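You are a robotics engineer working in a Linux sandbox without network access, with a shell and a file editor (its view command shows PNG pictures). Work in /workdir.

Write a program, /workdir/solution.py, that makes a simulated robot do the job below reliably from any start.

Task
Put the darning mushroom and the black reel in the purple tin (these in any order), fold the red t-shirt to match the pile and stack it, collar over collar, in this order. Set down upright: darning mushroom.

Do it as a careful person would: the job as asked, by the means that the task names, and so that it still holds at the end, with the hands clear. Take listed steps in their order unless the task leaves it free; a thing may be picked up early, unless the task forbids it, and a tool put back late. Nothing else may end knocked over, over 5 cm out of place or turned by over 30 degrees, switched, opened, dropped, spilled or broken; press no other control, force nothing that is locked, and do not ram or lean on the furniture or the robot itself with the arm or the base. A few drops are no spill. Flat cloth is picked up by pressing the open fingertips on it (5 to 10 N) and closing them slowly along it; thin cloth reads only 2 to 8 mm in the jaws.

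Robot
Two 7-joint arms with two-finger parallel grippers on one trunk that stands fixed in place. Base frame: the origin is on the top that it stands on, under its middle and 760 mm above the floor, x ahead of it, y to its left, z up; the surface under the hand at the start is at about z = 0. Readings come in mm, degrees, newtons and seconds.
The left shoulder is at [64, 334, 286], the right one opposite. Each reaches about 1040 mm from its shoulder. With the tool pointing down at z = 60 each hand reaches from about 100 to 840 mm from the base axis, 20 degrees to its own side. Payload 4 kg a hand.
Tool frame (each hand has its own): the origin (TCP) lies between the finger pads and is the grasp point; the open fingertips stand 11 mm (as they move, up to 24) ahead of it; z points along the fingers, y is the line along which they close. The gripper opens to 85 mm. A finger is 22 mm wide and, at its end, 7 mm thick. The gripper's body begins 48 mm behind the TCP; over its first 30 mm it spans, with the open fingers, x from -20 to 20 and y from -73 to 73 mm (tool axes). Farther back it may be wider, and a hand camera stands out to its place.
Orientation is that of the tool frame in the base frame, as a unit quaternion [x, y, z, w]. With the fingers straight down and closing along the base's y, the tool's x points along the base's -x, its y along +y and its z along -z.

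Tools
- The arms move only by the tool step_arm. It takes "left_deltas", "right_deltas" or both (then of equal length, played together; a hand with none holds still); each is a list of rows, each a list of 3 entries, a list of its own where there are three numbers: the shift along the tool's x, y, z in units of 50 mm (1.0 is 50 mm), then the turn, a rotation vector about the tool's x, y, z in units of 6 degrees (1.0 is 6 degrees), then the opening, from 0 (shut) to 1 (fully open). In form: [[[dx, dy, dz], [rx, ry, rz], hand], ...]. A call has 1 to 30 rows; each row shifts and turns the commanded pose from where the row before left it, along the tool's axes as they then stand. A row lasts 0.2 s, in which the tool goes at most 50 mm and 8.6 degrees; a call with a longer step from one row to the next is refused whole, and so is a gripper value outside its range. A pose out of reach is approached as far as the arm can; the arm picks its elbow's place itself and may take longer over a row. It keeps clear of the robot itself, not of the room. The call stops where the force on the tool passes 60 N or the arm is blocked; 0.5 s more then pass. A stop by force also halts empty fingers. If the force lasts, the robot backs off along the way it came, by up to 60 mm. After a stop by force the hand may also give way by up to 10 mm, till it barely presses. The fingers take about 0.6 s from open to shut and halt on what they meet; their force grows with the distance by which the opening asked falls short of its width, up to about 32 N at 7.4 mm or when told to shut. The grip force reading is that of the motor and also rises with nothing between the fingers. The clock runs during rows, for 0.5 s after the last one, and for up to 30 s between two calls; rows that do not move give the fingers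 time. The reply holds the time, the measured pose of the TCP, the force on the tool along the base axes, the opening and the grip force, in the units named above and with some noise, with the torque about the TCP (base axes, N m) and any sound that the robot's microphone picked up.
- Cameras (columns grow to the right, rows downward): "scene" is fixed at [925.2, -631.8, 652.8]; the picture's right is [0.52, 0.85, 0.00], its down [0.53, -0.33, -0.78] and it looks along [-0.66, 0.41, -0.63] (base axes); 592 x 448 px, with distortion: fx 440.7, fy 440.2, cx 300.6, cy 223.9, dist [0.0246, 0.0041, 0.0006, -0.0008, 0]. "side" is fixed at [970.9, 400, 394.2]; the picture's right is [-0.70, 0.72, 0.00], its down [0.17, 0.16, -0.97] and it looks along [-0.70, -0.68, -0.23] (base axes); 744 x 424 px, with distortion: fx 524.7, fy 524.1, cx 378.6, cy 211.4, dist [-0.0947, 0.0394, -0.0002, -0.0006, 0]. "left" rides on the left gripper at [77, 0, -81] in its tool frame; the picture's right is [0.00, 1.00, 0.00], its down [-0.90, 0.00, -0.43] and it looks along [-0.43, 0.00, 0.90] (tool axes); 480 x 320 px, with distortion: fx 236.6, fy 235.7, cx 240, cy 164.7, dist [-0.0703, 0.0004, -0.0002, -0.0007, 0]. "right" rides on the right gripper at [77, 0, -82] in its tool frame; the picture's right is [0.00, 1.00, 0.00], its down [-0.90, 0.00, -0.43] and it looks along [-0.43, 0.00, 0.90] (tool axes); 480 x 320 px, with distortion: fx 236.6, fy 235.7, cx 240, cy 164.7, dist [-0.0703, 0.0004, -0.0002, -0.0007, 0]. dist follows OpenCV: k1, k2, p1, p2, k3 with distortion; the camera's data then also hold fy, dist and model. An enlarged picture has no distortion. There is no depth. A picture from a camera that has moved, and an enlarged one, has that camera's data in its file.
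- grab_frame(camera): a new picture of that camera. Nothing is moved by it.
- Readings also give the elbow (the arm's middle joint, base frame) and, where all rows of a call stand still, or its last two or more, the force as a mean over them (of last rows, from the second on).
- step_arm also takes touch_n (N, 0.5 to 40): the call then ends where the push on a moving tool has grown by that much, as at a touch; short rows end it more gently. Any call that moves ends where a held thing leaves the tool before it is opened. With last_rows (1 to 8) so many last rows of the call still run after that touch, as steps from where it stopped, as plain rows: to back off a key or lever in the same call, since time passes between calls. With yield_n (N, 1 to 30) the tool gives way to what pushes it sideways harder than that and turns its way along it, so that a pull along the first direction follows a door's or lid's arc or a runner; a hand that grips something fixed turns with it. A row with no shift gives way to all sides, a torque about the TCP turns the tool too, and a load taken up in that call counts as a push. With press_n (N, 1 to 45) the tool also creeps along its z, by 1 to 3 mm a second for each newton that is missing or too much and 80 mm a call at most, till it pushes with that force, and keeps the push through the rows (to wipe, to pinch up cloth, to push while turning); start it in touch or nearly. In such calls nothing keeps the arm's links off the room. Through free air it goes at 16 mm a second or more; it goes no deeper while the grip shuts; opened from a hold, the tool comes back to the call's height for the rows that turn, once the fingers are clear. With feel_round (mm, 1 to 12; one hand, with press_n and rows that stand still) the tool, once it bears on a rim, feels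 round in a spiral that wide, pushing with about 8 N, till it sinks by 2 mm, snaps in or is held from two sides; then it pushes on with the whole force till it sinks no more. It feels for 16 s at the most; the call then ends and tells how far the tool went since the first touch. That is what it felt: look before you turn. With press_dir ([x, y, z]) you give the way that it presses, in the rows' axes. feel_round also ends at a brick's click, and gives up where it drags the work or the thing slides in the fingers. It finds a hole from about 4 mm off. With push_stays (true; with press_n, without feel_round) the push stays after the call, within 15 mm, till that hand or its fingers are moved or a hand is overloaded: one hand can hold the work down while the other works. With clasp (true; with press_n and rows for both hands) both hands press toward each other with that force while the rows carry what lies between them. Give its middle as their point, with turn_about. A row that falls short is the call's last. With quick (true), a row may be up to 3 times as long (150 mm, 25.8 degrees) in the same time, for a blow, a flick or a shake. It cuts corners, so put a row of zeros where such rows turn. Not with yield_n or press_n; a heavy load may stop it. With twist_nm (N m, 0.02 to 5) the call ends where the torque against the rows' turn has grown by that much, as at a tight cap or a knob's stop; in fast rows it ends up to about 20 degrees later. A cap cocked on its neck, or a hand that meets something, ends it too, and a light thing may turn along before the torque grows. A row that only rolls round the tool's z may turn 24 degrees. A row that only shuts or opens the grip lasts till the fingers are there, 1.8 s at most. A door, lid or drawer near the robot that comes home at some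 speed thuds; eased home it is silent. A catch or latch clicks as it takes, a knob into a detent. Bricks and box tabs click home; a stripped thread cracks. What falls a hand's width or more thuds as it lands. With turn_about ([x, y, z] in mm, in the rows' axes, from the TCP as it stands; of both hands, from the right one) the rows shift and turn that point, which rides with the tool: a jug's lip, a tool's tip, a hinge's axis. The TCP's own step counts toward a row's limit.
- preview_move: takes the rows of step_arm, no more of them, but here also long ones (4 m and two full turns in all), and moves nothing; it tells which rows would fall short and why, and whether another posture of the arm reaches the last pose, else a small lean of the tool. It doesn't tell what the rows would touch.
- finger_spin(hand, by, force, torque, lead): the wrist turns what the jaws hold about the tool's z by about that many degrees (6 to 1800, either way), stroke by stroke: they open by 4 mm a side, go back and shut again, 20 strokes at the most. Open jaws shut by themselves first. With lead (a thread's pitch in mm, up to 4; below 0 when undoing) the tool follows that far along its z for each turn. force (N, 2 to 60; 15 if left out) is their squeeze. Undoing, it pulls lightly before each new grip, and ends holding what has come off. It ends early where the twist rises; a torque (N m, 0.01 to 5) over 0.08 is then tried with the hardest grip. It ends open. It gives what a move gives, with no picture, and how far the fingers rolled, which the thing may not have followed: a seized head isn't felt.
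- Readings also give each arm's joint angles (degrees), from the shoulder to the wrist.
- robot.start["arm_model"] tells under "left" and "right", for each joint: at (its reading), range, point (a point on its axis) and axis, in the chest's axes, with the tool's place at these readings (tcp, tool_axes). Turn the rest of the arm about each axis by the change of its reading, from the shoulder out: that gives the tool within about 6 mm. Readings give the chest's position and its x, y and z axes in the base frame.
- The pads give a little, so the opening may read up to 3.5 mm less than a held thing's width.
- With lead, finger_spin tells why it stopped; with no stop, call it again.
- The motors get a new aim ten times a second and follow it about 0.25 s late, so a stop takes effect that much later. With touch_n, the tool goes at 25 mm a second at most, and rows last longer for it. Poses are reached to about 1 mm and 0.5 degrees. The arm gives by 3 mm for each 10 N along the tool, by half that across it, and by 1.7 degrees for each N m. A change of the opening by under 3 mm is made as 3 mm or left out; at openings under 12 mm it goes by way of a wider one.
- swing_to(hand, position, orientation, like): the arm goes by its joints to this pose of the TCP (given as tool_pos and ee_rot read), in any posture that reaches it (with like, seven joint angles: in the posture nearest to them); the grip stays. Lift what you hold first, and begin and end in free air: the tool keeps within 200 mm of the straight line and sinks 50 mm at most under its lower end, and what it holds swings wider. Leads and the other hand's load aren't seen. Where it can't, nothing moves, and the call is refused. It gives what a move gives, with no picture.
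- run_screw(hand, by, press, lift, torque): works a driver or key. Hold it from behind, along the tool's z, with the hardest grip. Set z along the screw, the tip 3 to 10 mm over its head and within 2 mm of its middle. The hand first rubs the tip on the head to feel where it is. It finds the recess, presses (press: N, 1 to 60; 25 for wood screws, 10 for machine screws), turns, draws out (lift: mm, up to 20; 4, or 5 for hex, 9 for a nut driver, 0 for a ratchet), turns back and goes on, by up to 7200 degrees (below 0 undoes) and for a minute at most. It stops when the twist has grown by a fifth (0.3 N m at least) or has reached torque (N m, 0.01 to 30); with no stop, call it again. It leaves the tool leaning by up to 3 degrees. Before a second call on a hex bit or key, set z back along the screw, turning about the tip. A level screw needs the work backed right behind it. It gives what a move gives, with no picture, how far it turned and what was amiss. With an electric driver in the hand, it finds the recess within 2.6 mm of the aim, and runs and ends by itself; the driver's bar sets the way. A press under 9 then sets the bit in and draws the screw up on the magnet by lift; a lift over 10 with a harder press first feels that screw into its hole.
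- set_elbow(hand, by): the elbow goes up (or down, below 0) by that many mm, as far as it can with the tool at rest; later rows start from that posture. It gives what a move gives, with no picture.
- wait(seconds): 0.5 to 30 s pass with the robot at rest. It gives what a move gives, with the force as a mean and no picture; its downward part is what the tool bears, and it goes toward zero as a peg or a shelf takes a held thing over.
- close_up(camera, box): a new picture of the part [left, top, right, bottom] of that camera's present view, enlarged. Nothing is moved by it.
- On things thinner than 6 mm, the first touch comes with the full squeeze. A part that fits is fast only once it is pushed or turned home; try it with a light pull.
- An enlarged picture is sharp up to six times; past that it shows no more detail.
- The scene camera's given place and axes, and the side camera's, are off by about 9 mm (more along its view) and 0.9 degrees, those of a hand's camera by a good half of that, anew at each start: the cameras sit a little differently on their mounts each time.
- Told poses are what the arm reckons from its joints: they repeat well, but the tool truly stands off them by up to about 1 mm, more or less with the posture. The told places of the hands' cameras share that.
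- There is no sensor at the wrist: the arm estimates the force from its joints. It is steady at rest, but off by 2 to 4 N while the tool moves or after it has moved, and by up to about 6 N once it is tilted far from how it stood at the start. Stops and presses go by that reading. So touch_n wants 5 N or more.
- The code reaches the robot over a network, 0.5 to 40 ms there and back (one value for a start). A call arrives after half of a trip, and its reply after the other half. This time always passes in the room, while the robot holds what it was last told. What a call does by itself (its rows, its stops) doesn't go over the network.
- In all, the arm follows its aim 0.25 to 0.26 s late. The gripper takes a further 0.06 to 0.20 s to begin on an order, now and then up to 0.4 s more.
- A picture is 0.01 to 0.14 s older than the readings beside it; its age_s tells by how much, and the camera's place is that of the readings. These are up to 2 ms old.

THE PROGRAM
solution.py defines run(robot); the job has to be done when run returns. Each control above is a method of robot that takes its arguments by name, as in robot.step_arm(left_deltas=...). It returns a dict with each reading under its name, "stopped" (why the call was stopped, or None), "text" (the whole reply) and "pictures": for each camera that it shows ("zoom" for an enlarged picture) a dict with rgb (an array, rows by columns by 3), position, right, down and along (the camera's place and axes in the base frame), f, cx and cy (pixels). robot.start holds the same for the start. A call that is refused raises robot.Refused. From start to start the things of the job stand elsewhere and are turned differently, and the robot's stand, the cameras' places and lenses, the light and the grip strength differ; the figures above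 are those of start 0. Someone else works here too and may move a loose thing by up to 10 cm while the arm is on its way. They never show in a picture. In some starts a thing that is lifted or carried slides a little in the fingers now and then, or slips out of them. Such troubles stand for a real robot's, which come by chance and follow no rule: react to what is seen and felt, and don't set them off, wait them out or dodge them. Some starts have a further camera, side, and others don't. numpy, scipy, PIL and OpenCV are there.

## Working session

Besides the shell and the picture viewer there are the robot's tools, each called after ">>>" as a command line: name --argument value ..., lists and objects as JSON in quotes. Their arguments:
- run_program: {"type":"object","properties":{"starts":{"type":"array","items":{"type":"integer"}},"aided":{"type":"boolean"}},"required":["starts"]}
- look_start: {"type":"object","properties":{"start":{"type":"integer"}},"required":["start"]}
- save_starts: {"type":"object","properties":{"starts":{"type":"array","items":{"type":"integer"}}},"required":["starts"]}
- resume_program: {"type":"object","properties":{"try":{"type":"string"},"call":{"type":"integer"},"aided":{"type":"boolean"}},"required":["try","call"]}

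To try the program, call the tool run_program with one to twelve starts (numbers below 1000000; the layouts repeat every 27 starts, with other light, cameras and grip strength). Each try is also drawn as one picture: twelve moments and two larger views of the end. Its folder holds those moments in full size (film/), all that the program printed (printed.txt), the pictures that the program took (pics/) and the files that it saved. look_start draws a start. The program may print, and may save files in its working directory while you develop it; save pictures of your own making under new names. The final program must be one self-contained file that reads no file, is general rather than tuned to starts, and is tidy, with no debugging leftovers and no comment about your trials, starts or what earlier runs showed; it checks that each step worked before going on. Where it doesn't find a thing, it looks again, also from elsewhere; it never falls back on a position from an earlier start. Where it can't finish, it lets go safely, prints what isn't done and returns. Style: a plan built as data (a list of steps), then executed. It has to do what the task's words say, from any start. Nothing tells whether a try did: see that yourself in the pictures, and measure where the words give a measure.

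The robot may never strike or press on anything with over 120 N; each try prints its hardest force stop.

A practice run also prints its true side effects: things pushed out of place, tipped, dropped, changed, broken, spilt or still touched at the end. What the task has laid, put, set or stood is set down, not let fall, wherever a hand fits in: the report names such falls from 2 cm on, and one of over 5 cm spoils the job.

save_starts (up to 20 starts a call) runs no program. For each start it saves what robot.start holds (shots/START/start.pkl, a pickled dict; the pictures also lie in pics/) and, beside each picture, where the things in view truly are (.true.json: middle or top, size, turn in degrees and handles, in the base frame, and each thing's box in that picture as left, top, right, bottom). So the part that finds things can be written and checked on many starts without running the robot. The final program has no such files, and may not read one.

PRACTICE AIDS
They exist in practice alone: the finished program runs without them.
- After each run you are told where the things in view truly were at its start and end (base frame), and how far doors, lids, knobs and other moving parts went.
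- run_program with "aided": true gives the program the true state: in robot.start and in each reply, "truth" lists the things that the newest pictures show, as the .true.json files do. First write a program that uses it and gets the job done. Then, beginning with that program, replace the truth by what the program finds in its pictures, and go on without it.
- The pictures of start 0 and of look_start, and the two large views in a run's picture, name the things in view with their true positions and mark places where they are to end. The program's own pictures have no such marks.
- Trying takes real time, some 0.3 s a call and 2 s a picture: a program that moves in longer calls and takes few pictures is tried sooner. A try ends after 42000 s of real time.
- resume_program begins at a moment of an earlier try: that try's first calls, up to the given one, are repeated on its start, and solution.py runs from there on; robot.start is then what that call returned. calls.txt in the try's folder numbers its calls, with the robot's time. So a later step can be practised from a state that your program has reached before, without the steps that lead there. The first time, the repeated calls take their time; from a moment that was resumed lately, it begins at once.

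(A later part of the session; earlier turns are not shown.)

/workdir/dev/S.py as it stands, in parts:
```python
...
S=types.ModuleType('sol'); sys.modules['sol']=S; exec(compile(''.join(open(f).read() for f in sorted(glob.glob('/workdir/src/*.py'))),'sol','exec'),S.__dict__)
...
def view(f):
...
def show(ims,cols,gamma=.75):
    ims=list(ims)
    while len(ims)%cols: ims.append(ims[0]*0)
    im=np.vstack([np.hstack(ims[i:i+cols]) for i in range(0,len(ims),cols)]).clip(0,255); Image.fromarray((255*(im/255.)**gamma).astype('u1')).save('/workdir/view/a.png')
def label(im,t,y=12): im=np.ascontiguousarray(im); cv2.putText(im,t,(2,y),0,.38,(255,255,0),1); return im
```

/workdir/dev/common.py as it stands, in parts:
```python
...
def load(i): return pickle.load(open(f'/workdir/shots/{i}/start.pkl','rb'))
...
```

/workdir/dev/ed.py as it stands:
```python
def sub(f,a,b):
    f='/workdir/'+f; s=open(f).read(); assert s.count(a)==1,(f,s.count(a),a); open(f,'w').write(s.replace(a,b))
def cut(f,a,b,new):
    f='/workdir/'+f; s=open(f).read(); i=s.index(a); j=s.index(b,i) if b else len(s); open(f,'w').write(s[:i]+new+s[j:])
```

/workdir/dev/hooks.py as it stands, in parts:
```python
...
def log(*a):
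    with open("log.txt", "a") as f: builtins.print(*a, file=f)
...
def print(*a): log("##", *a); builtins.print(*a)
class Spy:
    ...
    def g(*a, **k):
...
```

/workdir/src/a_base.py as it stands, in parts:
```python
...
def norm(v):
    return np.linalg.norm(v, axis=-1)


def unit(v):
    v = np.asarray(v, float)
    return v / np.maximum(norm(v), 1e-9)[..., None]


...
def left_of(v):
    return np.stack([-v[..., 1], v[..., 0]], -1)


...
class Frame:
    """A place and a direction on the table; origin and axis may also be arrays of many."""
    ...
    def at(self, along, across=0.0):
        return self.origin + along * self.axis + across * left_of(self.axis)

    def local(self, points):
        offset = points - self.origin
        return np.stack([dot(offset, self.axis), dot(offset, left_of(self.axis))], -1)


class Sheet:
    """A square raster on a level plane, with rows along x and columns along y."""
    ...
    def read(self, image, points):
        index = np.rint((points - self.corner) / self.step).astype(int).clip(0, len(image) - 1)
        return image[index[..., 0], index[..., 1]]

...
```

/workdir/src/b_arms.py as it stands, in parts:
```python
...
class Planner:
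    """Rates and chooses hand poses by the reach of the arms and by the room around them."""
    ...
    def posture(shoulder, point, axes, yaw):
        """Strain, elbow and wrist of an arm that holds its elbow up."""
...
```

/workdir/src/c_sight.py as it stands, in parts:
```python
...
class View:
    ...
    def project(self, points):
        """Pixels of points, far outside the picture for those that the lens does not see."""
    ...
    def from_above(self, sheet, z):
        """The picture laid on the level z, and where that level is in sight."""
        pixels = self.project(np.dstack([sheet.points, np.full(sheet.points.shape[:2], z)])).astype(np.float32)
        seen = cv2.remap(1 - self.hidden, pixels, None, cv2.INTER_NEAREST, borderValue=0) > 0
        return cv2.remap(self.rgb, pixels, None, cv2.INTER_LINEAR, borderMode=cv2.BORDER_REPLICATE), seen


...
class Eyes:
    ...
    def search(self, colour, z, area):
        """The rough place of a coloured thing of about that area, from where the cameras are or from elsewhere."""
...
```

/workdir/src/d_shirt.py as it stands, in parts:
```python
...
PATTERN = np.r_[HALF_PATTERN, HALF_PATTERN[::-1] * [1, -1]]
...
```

View /workdir/view/a.png

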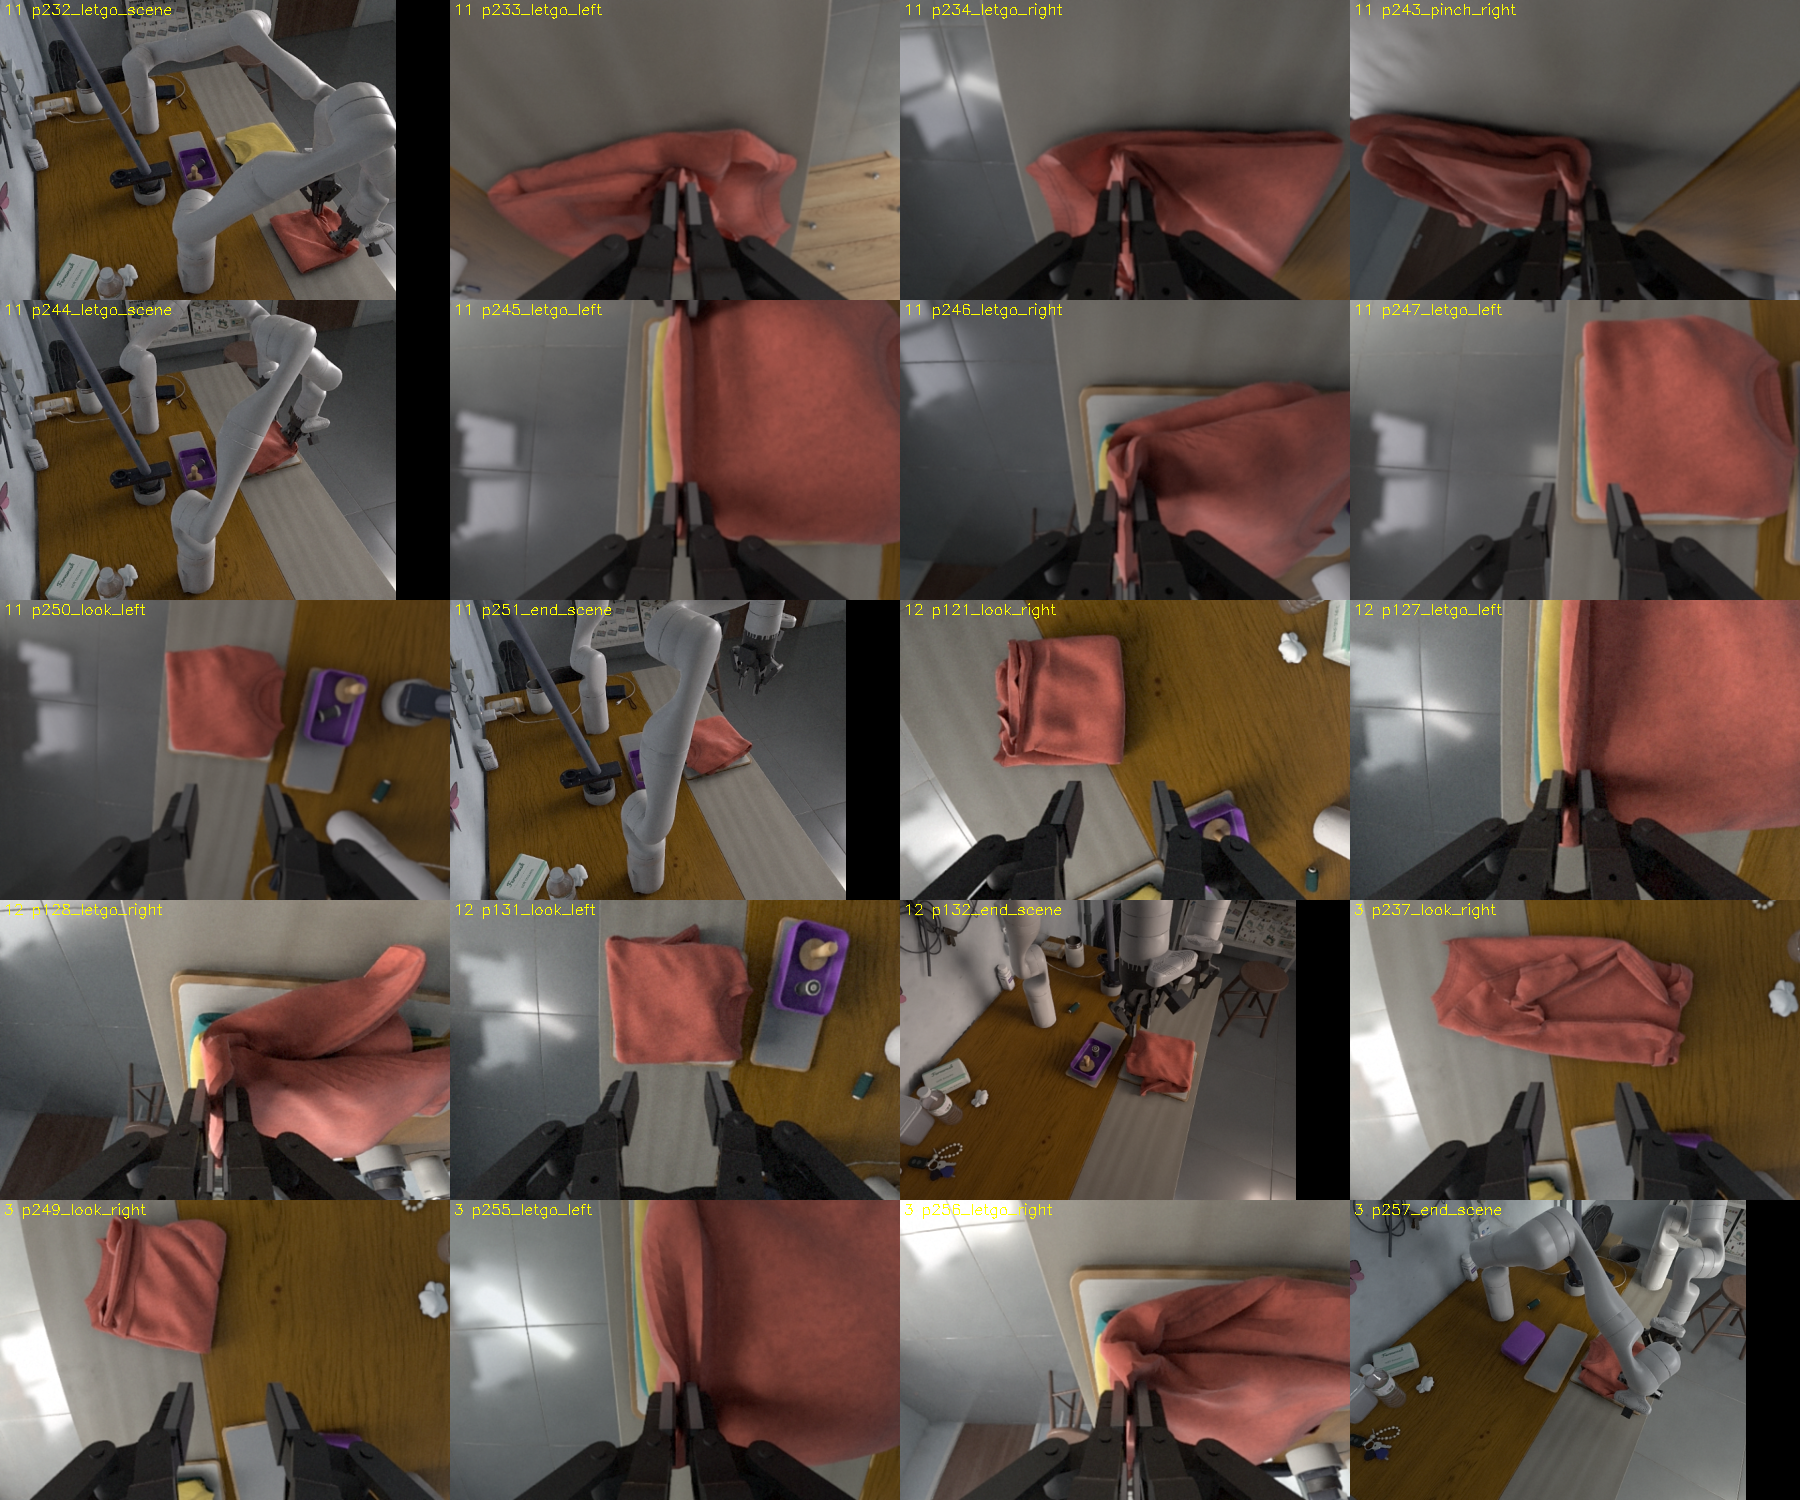

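```bash
cd /workdir; cat dev/kin.py | head -30; for s in 0 1 2 3 4 5 6 7 8 9 11 12; do grep -B1 "would meet" runs/011_start$s/log.txt | grep -v '^--' | sed "s/^/$s/; s/out of reach, approached as far as the arm can: row [0-9]* //; s/the arm would meet the//; s/ F\[[^]]*\]//g; s/ degrees//" | cut -c1-210 | awk '/ \. /{k=$0; gsub(/t=[0-9.]* n[0-9]* \[[0-9]*s\]/,"",k); k=substr(k,1,34); skip=(k in seen); seen[k]=1} !skip' ; done | head -70
```

```text
import numpy as np
from scipy.spatial.transform import Rotation as Rot
def rodr(a,t):
    K=np.array([[0,-a[2],a[1]],[a[2],0,-a[0]],[-a[1],a[0],0]]); return np.eye(3)+np.sin(t)*K+(1-np.cos(t))*K@K
class Arm:
    def __init__(s,start,h):
        m=start['arm_model'][h]; c=np.array(start['chest position'])
        s.q0=np.radians(m['at']); s.lim=np.radians(m['range']); s.pt=np.array(m['point'])+c; s.ax=np.array(m['axis']); s.ax/=np.linalg.norm(s.ax,axis=1)[:,None]
        s.tcp=np.array(m['tcp'])+c; s.R0=Rot.from_matrix(np.array(m['tool_axes']).T).as_matrix()
    def fk(s,q):
        R=np.eye(3); t=np.zeros(3); P=[];A=[]
        for i in range(7):
            P.append(R@s.pt[i]+t); A.append(R@s.ax[i])
            Q=rodr(s.ax[i],q[i]-s.q0[i]); t=t+R@(s.pt[i]-Q@s.pt[i]); R=R@Q
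        return R@s.tcp+t,R@s.R0,np.array(P),np.array(A)
    def ik(s,p,R,q,n=60):
        q=q.copy()
        for it in range(n):
            x,X,P,A=s.fk(q); e=np.r_[(p-x)/300,Rot.from_matrix(R@X.T).as_rotvec()]
            J=np.vstack([np.cross(A,x-P).T/300,A.T]); Ji=J.T@np.linalg.inv(J@J.T+1e-3*np.eye(6))
            mid=s.lim.mean(1); half=(s.lim[:,1]-s.lim[:,0])/2
            g=-0.05*((q-mid)/half)**5; g[2]-=0.03*q[2]
            d=Ji@e+(np.eye(7)-Ji@J)@g; d*=min(1,.3/np.abs(d).max()); q=np.clip(q+d,s.lim[:,0]+.03,s.lim[:,1]-.03); q[3]=max(q[3],.2)
        x,X,P,A=s.fk(q)
        return q,np.linalg.norm(p-x),np.degrees(Rot.from_matrix(R@X.T).magnitude())
if __name__=='__main__':
    from common import *
    np.set_printoptions(precision=1,suppress=True)
    s=load(1)
    for h in('left','right'):
1  . carry t=142.5 n25 [221s] l [-13 -56 270 -131 17 14] e34 g3.1 j[85 40 -65 77 51 112 -15] | r [279 -404 270 57 0 0] e39 g2.4 j[-23 -8 1 111 0 77 81]
1  ! left hand (row 17:  robot's body; short by 6.0 mm and 5.0)
1  . pinch t=324.5 n26 [31s] l [191 -37 70 34 5 3] e84 g38.9 j[25 61 -95 106 62 92 -163] | r [489 82 68 147 0 0] e98 g40.0 j[-128 -43 -158 66 -16 73 110]
1  ! left hand (row 23:  other arm; short by 8.0 mm and 1.0)
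1  . look t=325.5 n19 [4s] l [332 -131 409 1 10 -5] e295 g38.9 j[24 60 -95 106 62 92 -162] | r [440 -330 420 0 0 0] e450 g40.0 j[-126 -41 -151 69 -19 74 107]
1  ! left hand (row 1:  other arm; short by 12.0 mm and 2.0)
1  . look t=326.5 n19 [4s] l [225 -131 406 26 15 0] e244 g38.9 j[25 56 -94 102 60 91 -158] | r [560 -330 420 0 7 0] e405 g40.0 j[-127 -37 -149 72 -19 75 96]
1  ! left hand (row 2:  other arm; short by 4.0 mm and 0.0)
1  . look t=332.5 n19 [17s] l [238 -141 406 27 15 0] e134 g38.9 j[70 19 -8 85 13 76 -109] | r [543 -459 420 -15 7 0] e257 g40.0 j[-137 -24 -129 78 -19 82 58]
1  ! left hand (row 9:  other arm; short by 8.0 mm and 0.0)
2  . look t=106.6 n11 [3s] l [327 -124 245 -11 13 -2] e334 g30.5 j[81 64 8 38 4 62 -60]
2  ! left hand (row 1:  other arm; short by 27.0 mm and 0.0)
2  . look t=108.0 n9 [5s] l [297 -249 252 -23 4 -10] e236 g40.3 j[81 64 8 38 4 62 -60]
2  ! left hand (row 1:  other arm; short by 30.0 mm and 0.0)
2  . look t=108.8 n9 [4s] l [297 -270 255 -24 2 -5] e222 g40.3 j[81 64 8 38 4 62 -60]
2  ! left hand (row 1:  other arm; short by 30.0 mm and 0.0)
2  . look t=109.7 n9 [4s] l [296 -270 255 -24 2 -5] e222 g40.3 j[81 64 8 38 4 62 -60]
2  ! left hand (row 1:  other arm; short by 30.0 mm and 0.0)
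2  . pinch t=110.8 n17 [4s] l [286 -413 150 -125 7 -19] e61 g40.3 j[81 64 8 38 4 62 -60] | r [330 -599 419 -45 0 0] e1 g38.9 j[-4 12 56 72 -11 100 13]
2  ! left hand (row 1:  other arm; short by 30.0 mm and 0.0)
2  . recover t=111.5 n1 [3s] l [277 -420 110 -20 14 -13] e19 g40.3 j[81 64 8 38 4 62 -60]
2  ! left hand (row 1:  other arm; short by 19.0 mm and 0.0)
2  . look t=112.4 n8 [3s] l [298 -250 252 -23 4 -10] e236 g40.3 j[81 64 8 38 4 62 -60]
2  ! left hand (row 1:  other arm; short by 50.0 mm and 0.0)
2  . look t=113.2 n9 [3s] l [295 -249 252 -23 4 -10] e236 g40.3 j[81 64 8 38 4 62 -60]
2  ! left hand (row 1:  other arm; short by 30.0 mm and 0.0)
2  . look t=114.1 n9 [3s] l [300 -268 255 -23 2 -5] e224 g40.3 j[81 64 8 38 4 62 -60]
2  ! left hand (row 1:  other arm; short by 30.0 mm and 0.0)
2  . look t=115.0 n9 [3s] l [299 -268 255 -23 2 -5] e224 g40.3 j[81 64 8 38 4 62 -60]
2  ! left hand (row 1:  other arm; short by 30.0 mm and 0.0)
2  . pinch t=116.1 n17 [4s] l [285 -413 150 -120 7 -19] e61 g40.3 j[81 64 8 38 4 62 -60] | r [330 -599 419 -45 0 0] e1 g38.9 j[-4 12 56 72 -11 100 13]
2  ! left hand (row 1:  other arm; short by 30.0 mm and 0.0)
2  . look t=118.6 n9 [3s] l [296 -249 252 -23 4 -10] e236 g40.3 j[81 64 8 38 4 62 -60]
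2  ! left hand (row 1:  other arm; short by 30.0 mm and 0.0)
2  . look t=119.5 n9 [3s] l [299 -269 255 -23 2 -5] e223 g40.3 j[81 64 8 38 4 62 -60]
2  ! left hand (row 1:  other arm; short by 30.0 mm and 0.0)
2  . look t=120.3 n9 [3s] l [296 -269 255 -24 2 -5] e223 g40.3 j[81 64 8 38 4 62 -60]
2  ! left hand (row 1:  other arm; short by 30.0 mm and 0.0)
2  . look t=124.8 n9 [3s] l [298 -270 255 -24 2 -5] e223 g40.3 j[81 64 8 38 4 62 -60]
2  ! left hand (row 1:  other arm; short by 30.0 mm and 0.0)
2  . look t=128.3 n8 [3s] l [300 -251 252 -23 4 -10] e235 g40.3 j[81 64 8 38 4 62 -60]
2  ! left hand (row 1:  other arm; short by 50.0 mm and 0.0)
2  . pinch t=137.4 n24 [3s] l [282 -199 68 -152 0 0] e217 g40.3 j[81 64 8 38 4 62 -60] | r [329 -599 420 -45 0 0] e2 g38.9 j[-4 12 56 72 -11 100 13]
2  ! left hand (row 1:  other arm; short by 30.0 mm and 0.0)
5  . carry t=168.9 n25 [109s] l [-30 -89 301 -116 27 -4] e51 g2.0 j[93 30 -37 78 35 103 -12] | r [258 -433 301 49 0 0] e34 g2.7 j[27 -12 38 112 8 78 57]
5  ! left hand (row 21:  robot's body; short by 9.0 mm and 7.0)
5  . recover t=173.7 n16 [66s] l [17 -64 15 -118 30 8] e33 g2.0 j[90 53 -42 97 52 79 -38] | r [290 -420 15 48 0 0] e28 g2.7 j[2 23 30 142 -34 21 106]
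5  ! left hand (row 10:  robot's body; short by 5.0 mm and 0.0)
5  . carry t=514.4 n25 [108s] l [-8 -67 271 -135 19 8] e29 g3.1 j[88 36 -55 77 46 107 -6] | r [284 -415 271 45 0 0] e32 g2.4 j[38 -15 48 112 12 78 52]
5  ! left hand (row 18:  robot's body; short by 8.0 mm and 7.0)
6  . approach t=36.3 n17 [13s] r [134 373 85 -22 -28 11] e74 g49.2 j[72 60 10 40 -41 84 -79]
6  ! right hand (row 15:  robot's body; short by 14.0 mm and 4.0)
6  . approach t=44.9 n30 [13s] l [389 140 420 -30 0 0] e96 g85.6 j[37 -1 -2 87 6 98 -59] | r [144 379 84 -23 -22 9] e278 g49.2 j[52 39 9 68 -46 84 -27]
6  ! right hand (row 15:  other arm; short by 10.0 mm and 7.0)
6  . things t=61.5 n14 [3s] l [329 599 420 45 0 0] e410 g85.2 j[44 -10 15 93 0 87 -24] | r [251 246 364 123 -11 17] e148 g49.2 j[48 44 -13 71 -39 67 86]
6  ! right hand (row 1:  other arm; short by 4.0 mm and 4.0)
6  . approach t=65.9 n16 [11s] r [221 399 66 78 3 12] e105 g52.0 j[50 63 -23 46 -27 71 38]
6  ! right hand (row 9:  other arm; short by 6.0 mm and 7.0)
6  . carry t=203.7 n29 [215s] l [-21 -276 436 -95 44 -30] e25 g2.4 j[96 44 -64 54 90 111 -40] | r [178 -513 436 -6 32 -6] e37 g2.9 j[0 -48 28 110 9 76 27]
6  ! left hand (row 24:  robot's body; short by 8.0 mm and 8.0)
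6  . recover t=204.6 n13 [22s] l [3 -282 90 -88 42 -27] e343 g2.4 j[96 44 -64 54 90 111 -40] | r [214 -496 90 -1 39 -5] e322 g2.9 j[-2 -53 27 118 10 69 27]
6  ! left hand (row 1:  robot's body; short by 25.0 mm and 7.0)
6  . look t=208.7 n26 [30s] l [389 140 420 -30 0 0] e528 g42.4 j[88 44 -73 68 95 116 -52] | r [296 -109 405 9 13 2] e349 g42.0 j[-12 -35 -5 112 20 82 9]
6  ! left hand (row 4:  robot's body; short by 7.0 mm and 1.0)
6  . look t=209.6 n18 [3s] l [329 61 420 -45 0 0] e428 g42.4 j[88 44 -73 68 94 117 -52] | r [202 -517 245 50 8 10] e172 g42.0 j[-12 -31 -5 111 21 85 11]
6  ! left hand (row 1:  robot's body; short by 20.0 mm and 2.0)
6  . pinch t=210.5 n21 [2s] l [427 232 420 -15 0 0] e620 g42.4 j[88 44 -73 68 94 117 -52] | r [182 -385 74 -14 -29 7] e326 g42.0 j[-13 -26 -6 110 20 88 10]
6  ! left hand (row 1:  robot's body; short by 28.0 mm and 3.0)
8  . pinch t=243.4 n20 [13s] l [268 -372 74 -110 -10 -28] e78 g41.1 j[66 48 4 65 -33 50 64] | r [732 -326 70 104 -1 6] e85 g38.7 j[-10 62 -30 32 20 90 97]
8  ! right hand (row 18:  other arm; short by 7.0 mm and 1.0)
```

```bash
cd /workdir; cat > dev/elb.py <<'E'
import sys,re; sys.path.insert(0,'/workdir/dev')
from S import *; from kin import Arm
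run=sys.argv[1]
for s in sys.argv[2:]:
    st=pickle.load(open(f'/workdir/shots/{int(s)%27}/start.pkl','rb')); P=S.Planner(st); A={h[0]:Arm(st,h) for h in S.HANDS}; out={'l':[],'r':[]}
    for l in open(f'/workdir/runs/{run}_start{s}/log.txt'):
        for m in re.finditer(r'([lr]) \[(.*?)\] e(\d+) F\[.*?\] g\S+ j\[(.*?)\]',l):
            h=m[1]; q=np.radians(list(map(float,m[4].split()))); x,X,Q,_=A[h].fk(q); sh=P.shoulder['left' if h=='l' else 'right']
            _,e,w=P.posture(sh,x+24*X[:,2],X,0); out[h].append(np.linalg.norm(Q[3]-e))
    print(s,' | '.join(h+' '+' '.join('%d'%max(c) for c in np.array_split(v,10)) for h,v in out.items()))
E
python3 dev/elb.py 011 0 1 2 3 4 5 6 7 8 9 11 12; python3 - <<'E'
import re,glob,numpy as np
for f in sorted(glob.glob('/workdir/runs/011*/log.txt')):
    o=[]
    for l in open(f):
        m=re.match(r'LOOK p(\d+).*spread (\S+) truth (\[\[.*\]\]) (\S+) (\S+)',l)
        if m and float(m[2])>.93:
            C=np.array(eval(m[3]),float); d=lambda a,b:int(np.linalg.norm(a-b)); o.append(f"{m[2]}/{m[4]} w{d(C[0],C[1])} L{d((C[0]+C[1])/2,C[4])}")
    print(f.split('start')[1][:2],'; '.join(o))
E
python3 -c "
import pickle;s=pickle.load(open('/workdir/shots/0/start.pkl','rb'));print(s['arm_model']['left']['range'])"
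```

```text
0 l 35 31 61 111 59 33 65 68 29 12 | r 40 39 37 27 32 73 75 73 66 12
1 l 74 168 203 264 124 341 337 126 43 150 | r 53 52 81 197 219 244 161 268 280 213
2 l 81 13 8 8 8 8 8 8 8 8 | r 55 39 47 47 20 6 6 56 56 56
3 l 67 78 83 65 46 99 137 125 149 86 | r 56 58 98 134 114 64 65 64 88 77
4 l 38 66 103 78 119 77 124 126 115 122 | r 75 96 116 148 157 112 81 71 90 184
5 l 117 154 154 192 225 220 125 206 204 296 | r 174 84 141 178 178 153 184 190 190 76
6 l 55 58 16 25 48 46 139 181 183 183 | r 39 56 93 96 176 46 125 461 461 16
7 l 46 46 116 114 117 125 122 120 122 123 | r 59 39 34 99 99 64 158 156 151 151
8 l 44 64 114 112 73 99 74 145 108 113 | r 56 52 31 122 73 77 173 126 166 145
9 l 44 46 43 109 99 62 52 110 64 69 | r 23 26 50 50 145 141 102 60 139 125
11 l 55 63 103 104 99 102 181 67 104 230 | r 158 161 152 153 446 359 327 334 317 85
12 l 28 35 48 117 116 58 66 63 60 38 | r 23 37 43 33 20 38 87 85 30 31
0/ 1.02/0.94 w315 L405; 1.00/0.9 w311 L403; 1.02/0.94 w317 L407; 1.02/0.94 w317 L407
1/ 1.01/0.89 w305 L372; 1.02/0.92 w297 L394; 1.06/0.94 w301 L415
11 0.95/0.88 w298 L373; 0.95/0.88 w298 L373
12 1.00/0.9 w301 L390; 0.95/0.86 w301 L360; 0.95/0.86 w301 L360
2/ 
3/ 1.04/0.95 w252 L412; 1.05/0.94 w289 L415; 1.03/0.93 w305 L414; 1.04/0.94 w310 L415; 1.09/0.98 w290 L414; 0.98/0.88 w306 L379; 0.98/0.88 w306 L379
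4/ 0.97/0.88 w290 L419; 1.00/0.91 w288 L407; 1.01/0.92 w292 L407; 1.02/0.93 w290 L410; 1.01/0.93 w282 L403; 1.01/0.92 w277 L405; 1.01/0.93 w279 L404; 1.01/0.93 w277 L402; 1.00/0.92 w294 L403; 1.01/0.92 w294 L403
5/ 
6/ 
7/ 
8/ 0.97/0.88 w253 L345; 0.99/0.9 w276 L391; 1.05/0.92 w276 L397; 1.04/0.92 w276 L396
9/ 0.98/0.85 w251 L331
[[-175.0, 175.0], [-126.0, 126.0], [-175.0, 175.0], [2.0, 145.0], [-175.0, 175.0], [-117.0, 117.0], [-175.0, 175.0]]
```

```bash
cd /workdir; cat > /tmp/pat.py <<'E'
import sys; sys.path.insert(0,'/workdir/dev')
from S import *
ims=[]
for f in sys.argv[1:]:
    f=glob.glob(f)[0]; v=view(f); t=[t for t in v.p['truth'] if t['name']=='red t-shirt'][0]; C=np.array(t['own_corners']+[t['neck']])[:,:2]
    o=(C[0]+C[1])/2; fr=S.Frame(o,S.unit(C[4]-o)); U,V=np.meshgrid(np.arange(-40,480,1.),np.arange(-300,300,1.),indexing='ij')
    P=fr.at(U[...,None],V[...,None]); px=v.project(np.dstack([P,U*0+4])).astype('f4'); im=cv2.remap(v.rgb,px,None,cv2.INTER_CUBIC).clip(0,255).astype('u1')
    im=np.ascontiguousarray((255*(im/255.)**.7).astype('u1'))
    for u in range(0,480,50):
        for w in range(-250,300,50): cv2.circle(im,(w+300,u+40),1,(255,255,255),-1)
    cv2.polylines(im,[np.rint(S.PATTERN[:,::-1]+[300,40]).astype('i4')],True,(0,255,255),1)
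    for c in C: u,w=fr.local(c); cv2.circle(im,(int(w+300),int(u+40)),2,(0,255,0),-1)
    ims.append(label(im,v.name))
show(ims,3,1)
E
R=runs/011_start; python3 /tmp/pat.py "${R}3/p132_look*.pkl" "${R}3/p070_look*.pkl" "${R}1/p151_look*.pkl" "${R}4/p058_look*.pkl" "${R}1/p123_look*.pkl" "${R}0/p064_look*.pkl"
```

```text
(no output)
```

View /workdir/view/a.png

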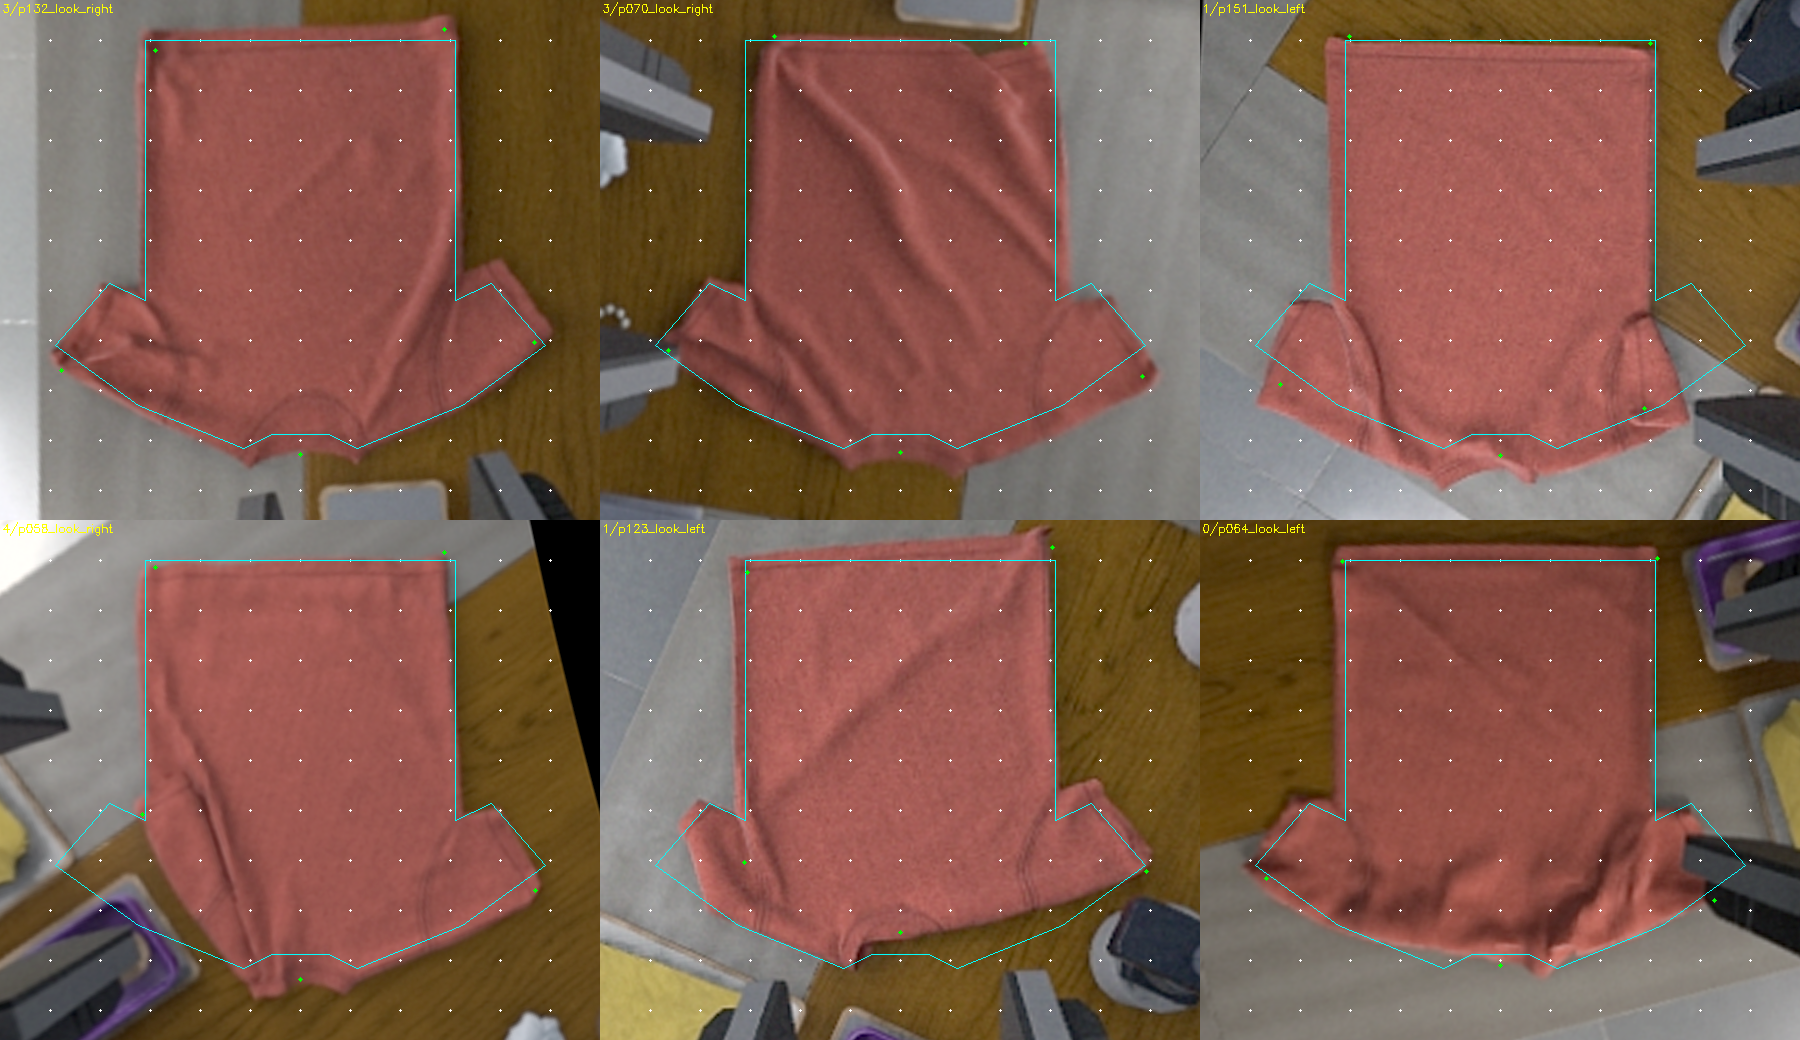

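```bash
cd /workdir; cat > dev/pinches.py <<'E'
"""pinches.py RUN [all] STARTS: top-down crops of the hover pictures of failed pinches."""
import sys,re; sys.path.insert(0,'/workdir/dev')
from S import *
run=sys.argv[1]; ims=[]
def crop(f,txt,spot=None):
    v=view(f); nf=f[:-4]+'.note'; n=pickle.load(open(nf,'rb')) if os.path.exists(nf) else None
    spot=n['spot'] if n else spot; sh=S.Sheet(spot,75,.6); rgb,seen=v.from_above(sh,4); im=np.ascontiguousarray(rgb.clip(0,255).astype('u1')); im[~seen]//=2
    px=lambda q:np.rint((np.asarray(q)-sh.corner)/.6)[...,::-1].astype(np.int32)
    if n:
        for q in n['outline'][::2]: cv2.circle(im,px(q),1,(0,255,255),-1)
        for d in(0,40): c=spot-d*n['inward']; s=S.left_of(n['inward'])*11; cv2.line(im,px(c-s),px(c+s),(0,255,0),1)
    else: cv2.circle(im,px(spot),3,(255,255,255),1)
    return label(im,txt)
for s in sys.argv[2:]:
    d=f'/workdir/runs/{run}_start{s}/'; corr={}; L=open(d+'log.txt').read().split('\n'); seenk=set()
    for i,l in enumerate(L):
        if l.startswith('CHOSE cost'): corr={}; spots={m[1]:np.array(eval(m[2]),float) for m in re.finditer(r'(left|right) (\[.*?\]) in',l)}; last=None
        if l.startswith('LOOK'): look=int(l.split()[1][1:4])
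        if l.startswith('CORR'): f=l.split()[1]; corr[f.split('_')[-1][0]]=f
        if l.startswith('  . pinch') and ' n4 ' in l or l.startswith('  . pinch') and ' n5 ' not in l: last=l
        if l.startswith('  . pinch') and ' n5 ' in l:
            for m in re.finditer(r'([lr]) \[(.*?)\] e\d+ F\[(.*?)\] g(\S+)',l):
                if float(m[4])<1.3 and m[1] in corr:
                    k=re.search(m[1]+r' \[(.*?)\] e\d+ F\[(.*?)\] g(\S+)',last); print(s,corr[m[1]],'g',m[4],'down',k[1],'F',k[2],'shut F',m[3]); ims.append(crop(d+corr[m[1]],f'{s} {corr[m[1]][:4]} g{m[4]} F{k[2].split()[2]}'))
        if 'trouble in pinch the cloth is not where' in l:
            h=[h for h in spots if h[0] not in corr][0]; fs=[f for f in sorted(glob.glob(d+f'p*_pinch_{h}.pkl')) if int(os.path.basename(f)[1:4])>look]
            key=tuple(np.rint(spots[h]/30))
            if key not in seenk: seenk.add(key); ims.append(crop(fs[0],f'{s} {os.path.basename(fs[0])[:4]} MOVED',spots[h]))
show(ims,7)
E
python3 dev/pinches.py 011 0 1 2 3 4 5 6 7 8 9 11 12
```

```text
0 p138_pinch_left.pkl g 0.0 down 311 -408 4 -69 13 -21 F 0 1 1 shut F 0 0 -1
1 p065_pinch_left.pkl g 0.8 down 253 -10 0 49 4 5 F 0 1 5 shut F 0 0 4
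1 p078_pinch_left.pkl g 0.0 down 478 91 -2 -14 0 0 F -1 2 7 shut F 1 3 6
3 p148_pinch_right.pkl g 0.0 down 399 -355 3 -119 12 21 F 1 0 7 shut F 0 2 6
3 p185_pinch_right.pkl g 1.1 down 562 -586 -2 -29 0 0 F 0 0 6 shut F 1 -1 3Traceback (most recent call last):
  File "/workdir/dev/pinches.py", line 26, in <module>
    h=[h for h in spots if h[0] not in corr][0]; fs=[f for f in sorted(glob.glob(d+f'p*_pinch_{h}.pkl')) if int(os.path.basename(f)[1:4])>look]
      ~~~~~~~~~~~~~~~~~~~~~~~~~~~~~~~~~~~~~~^^^
IndexError: list index out of range
```

View /workdir/view/a.png

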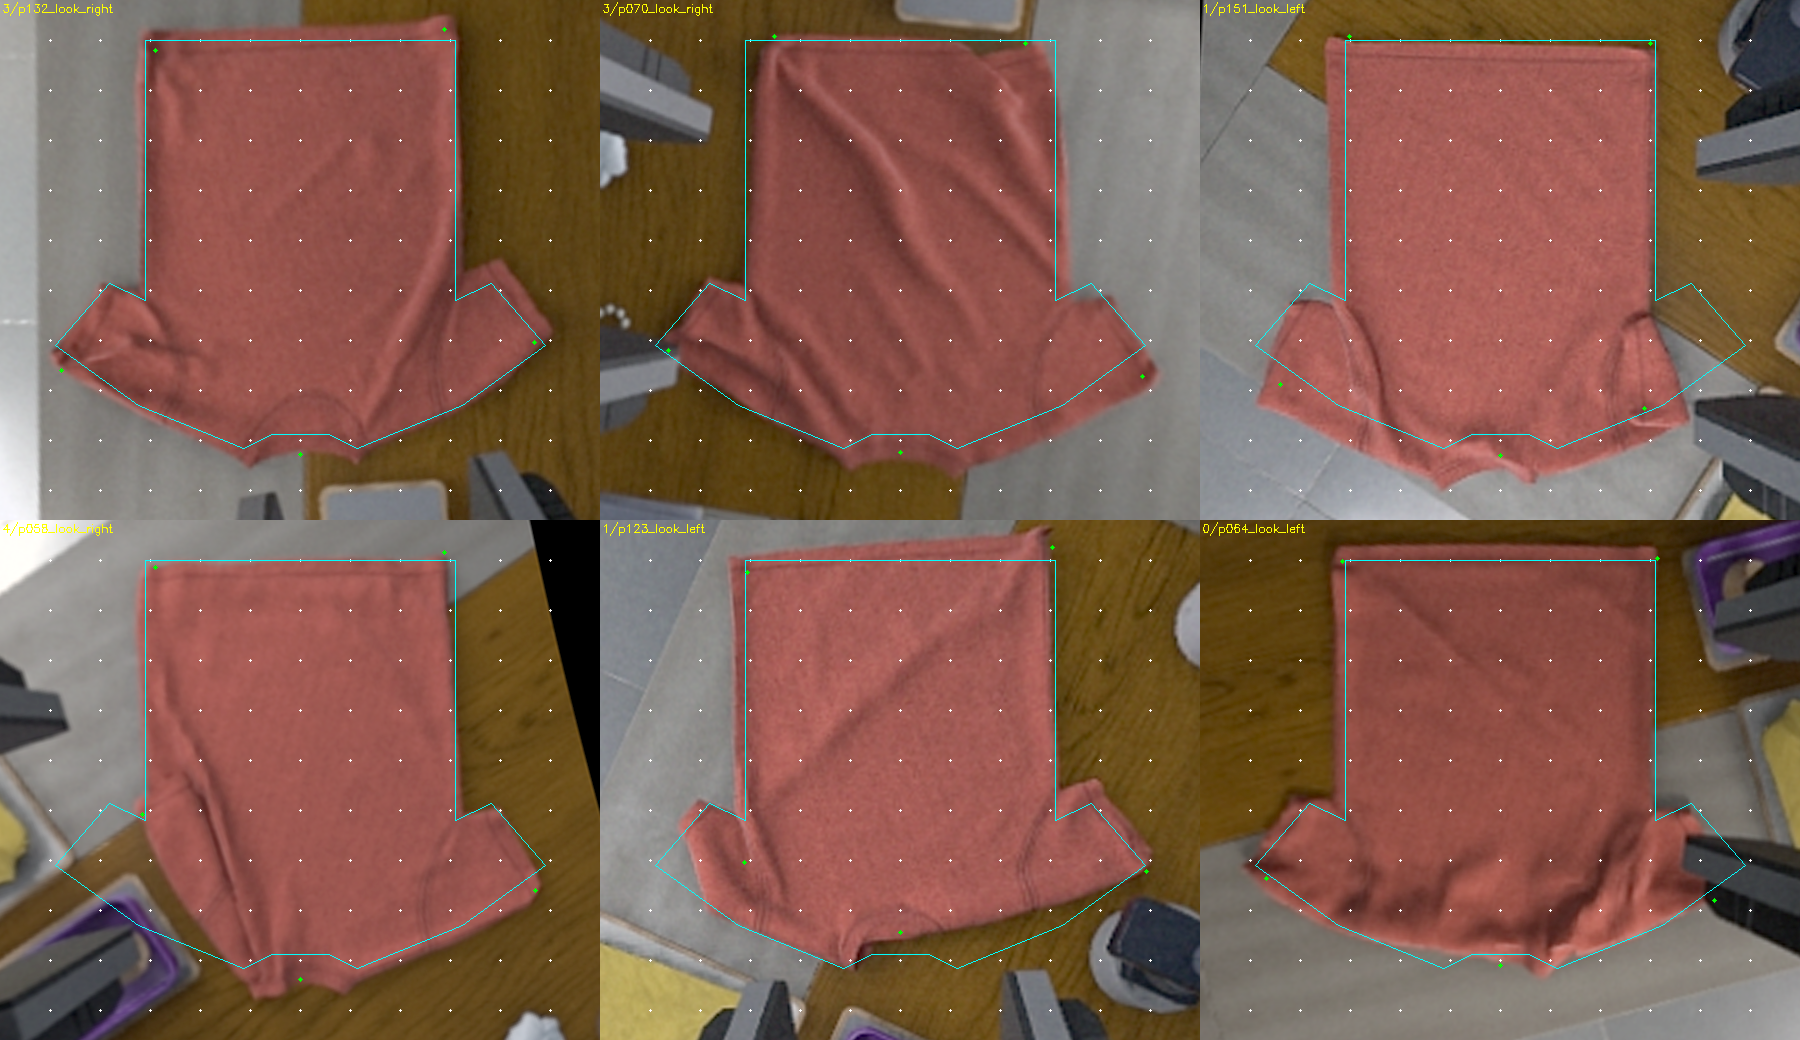

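```bash
cd /workdir; python3 - <<'E'
import sys; sys.path.insert(0,'dev')
from ed import *
sub('dev/pinches.py',"h=[h for h in spots if h[0] not in corr][0];","h=([h for h in spots if h[0] not in corr]+list(spots))[0];")
sub('dev/pinches.py',"ims.append(crop(fs[0],f'{s} {os.path.basename(fs[0])[:4]} MOVED',spots[h]))","f=[f for f in fs if not os.path.exists(f[:-4]+'.note')]; f=[x for x in f if 'pose' in pickle.load(open(x,'rb')) and pickle.load(open(x,'rb'))['pose'][h][2]>50][0]; ims.append(crop(f,f'{s} {os.path.basename(f)[:4]} MOVED',spots[h]))")
E
python3 dev/pinches.py 011 0 1 2 3 4 5 6 7 8 9 11 12
```

```text
0 p138_pinch_left.pkl g 0.0 down 311 -408 4 -69 13 -21 F 0 1 1 shut F 0 0 -1
1 p065_pinch_left.pkl g 0.8 down 253 -10 0 49 4 5 F 0 1 5 shut F 0 0 4
1 p078_pinch_left.pkl g 0.0 down 478 91 -2 -14 0 0 F -1 2 7 shut F 1 3 6
3 p148_pinch_right.pkl g 0.0 down 399 -355 3 -119 12 21 F 1 0 7 shut F 0 2 6
3 p185_pinch_right.pkl g 1.1 down 562 -586 -2 -29 0 0 F 0 0 6 shut F 1 -1 3
4 p027_pinch_right.pkl g 0.0 down 392 -551 0 -41 -5 4 F -1 1 10 shut F -2 -2 8
5 p092_pinch_right.pkl g 0.0 down 507 -427 3 35 -20 -14 F -2 0 10 shut F 0 -1 2
5 p106_pinch_left.pkl g 0.0 down 462 113 -2 -52 0 0 F -2 2 13 shut F 4 1 9
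5 p199_pinch_right.pkl g 0.3 down 324 -360 1 -11 -12 2 F 0 1 13 shut F 0 -4 11
6 p069_pinch_right.pkl g 0.0 down 154 26 0 52 -4 -5 F 0 -2 6 shut F -1 1 4
8 p165_pinch_right.pkl g 0.0 down 748 -246 0 -66 2 -5 F -1 2 5 shut F 2 2 4
9 p098_pinch_right.pkl g 0.0 down 360 -282 3 -89 -1 24 F -1 1 19 shut F -1 1 3
9 p122_pinch_right.pkl g 0.0 down 346 -352 1 -110 -4 -11 F 1 0 5 shut F 1 1 4
9 p133_pinch_left.pkl g 1.2 down 499 -145 0 -60 -3 5 F -2 2 3 shut F 1 1 2
9 p134_pinch_right.pkl g 0.0 down 364 -608 2 -19 -17 6 F 2 0 4 shut F 2 -1 2
9 p144_pinch_left.pkl g 0.0 down 529 -151 -2 -62 0 0 F 0 3 3 shut F 2 1 2
12 p105_pinch_left.pkl g 0.0 down 369 -458 5 -67 16 -26 F -1 1 1 shut F -1 1 2
```

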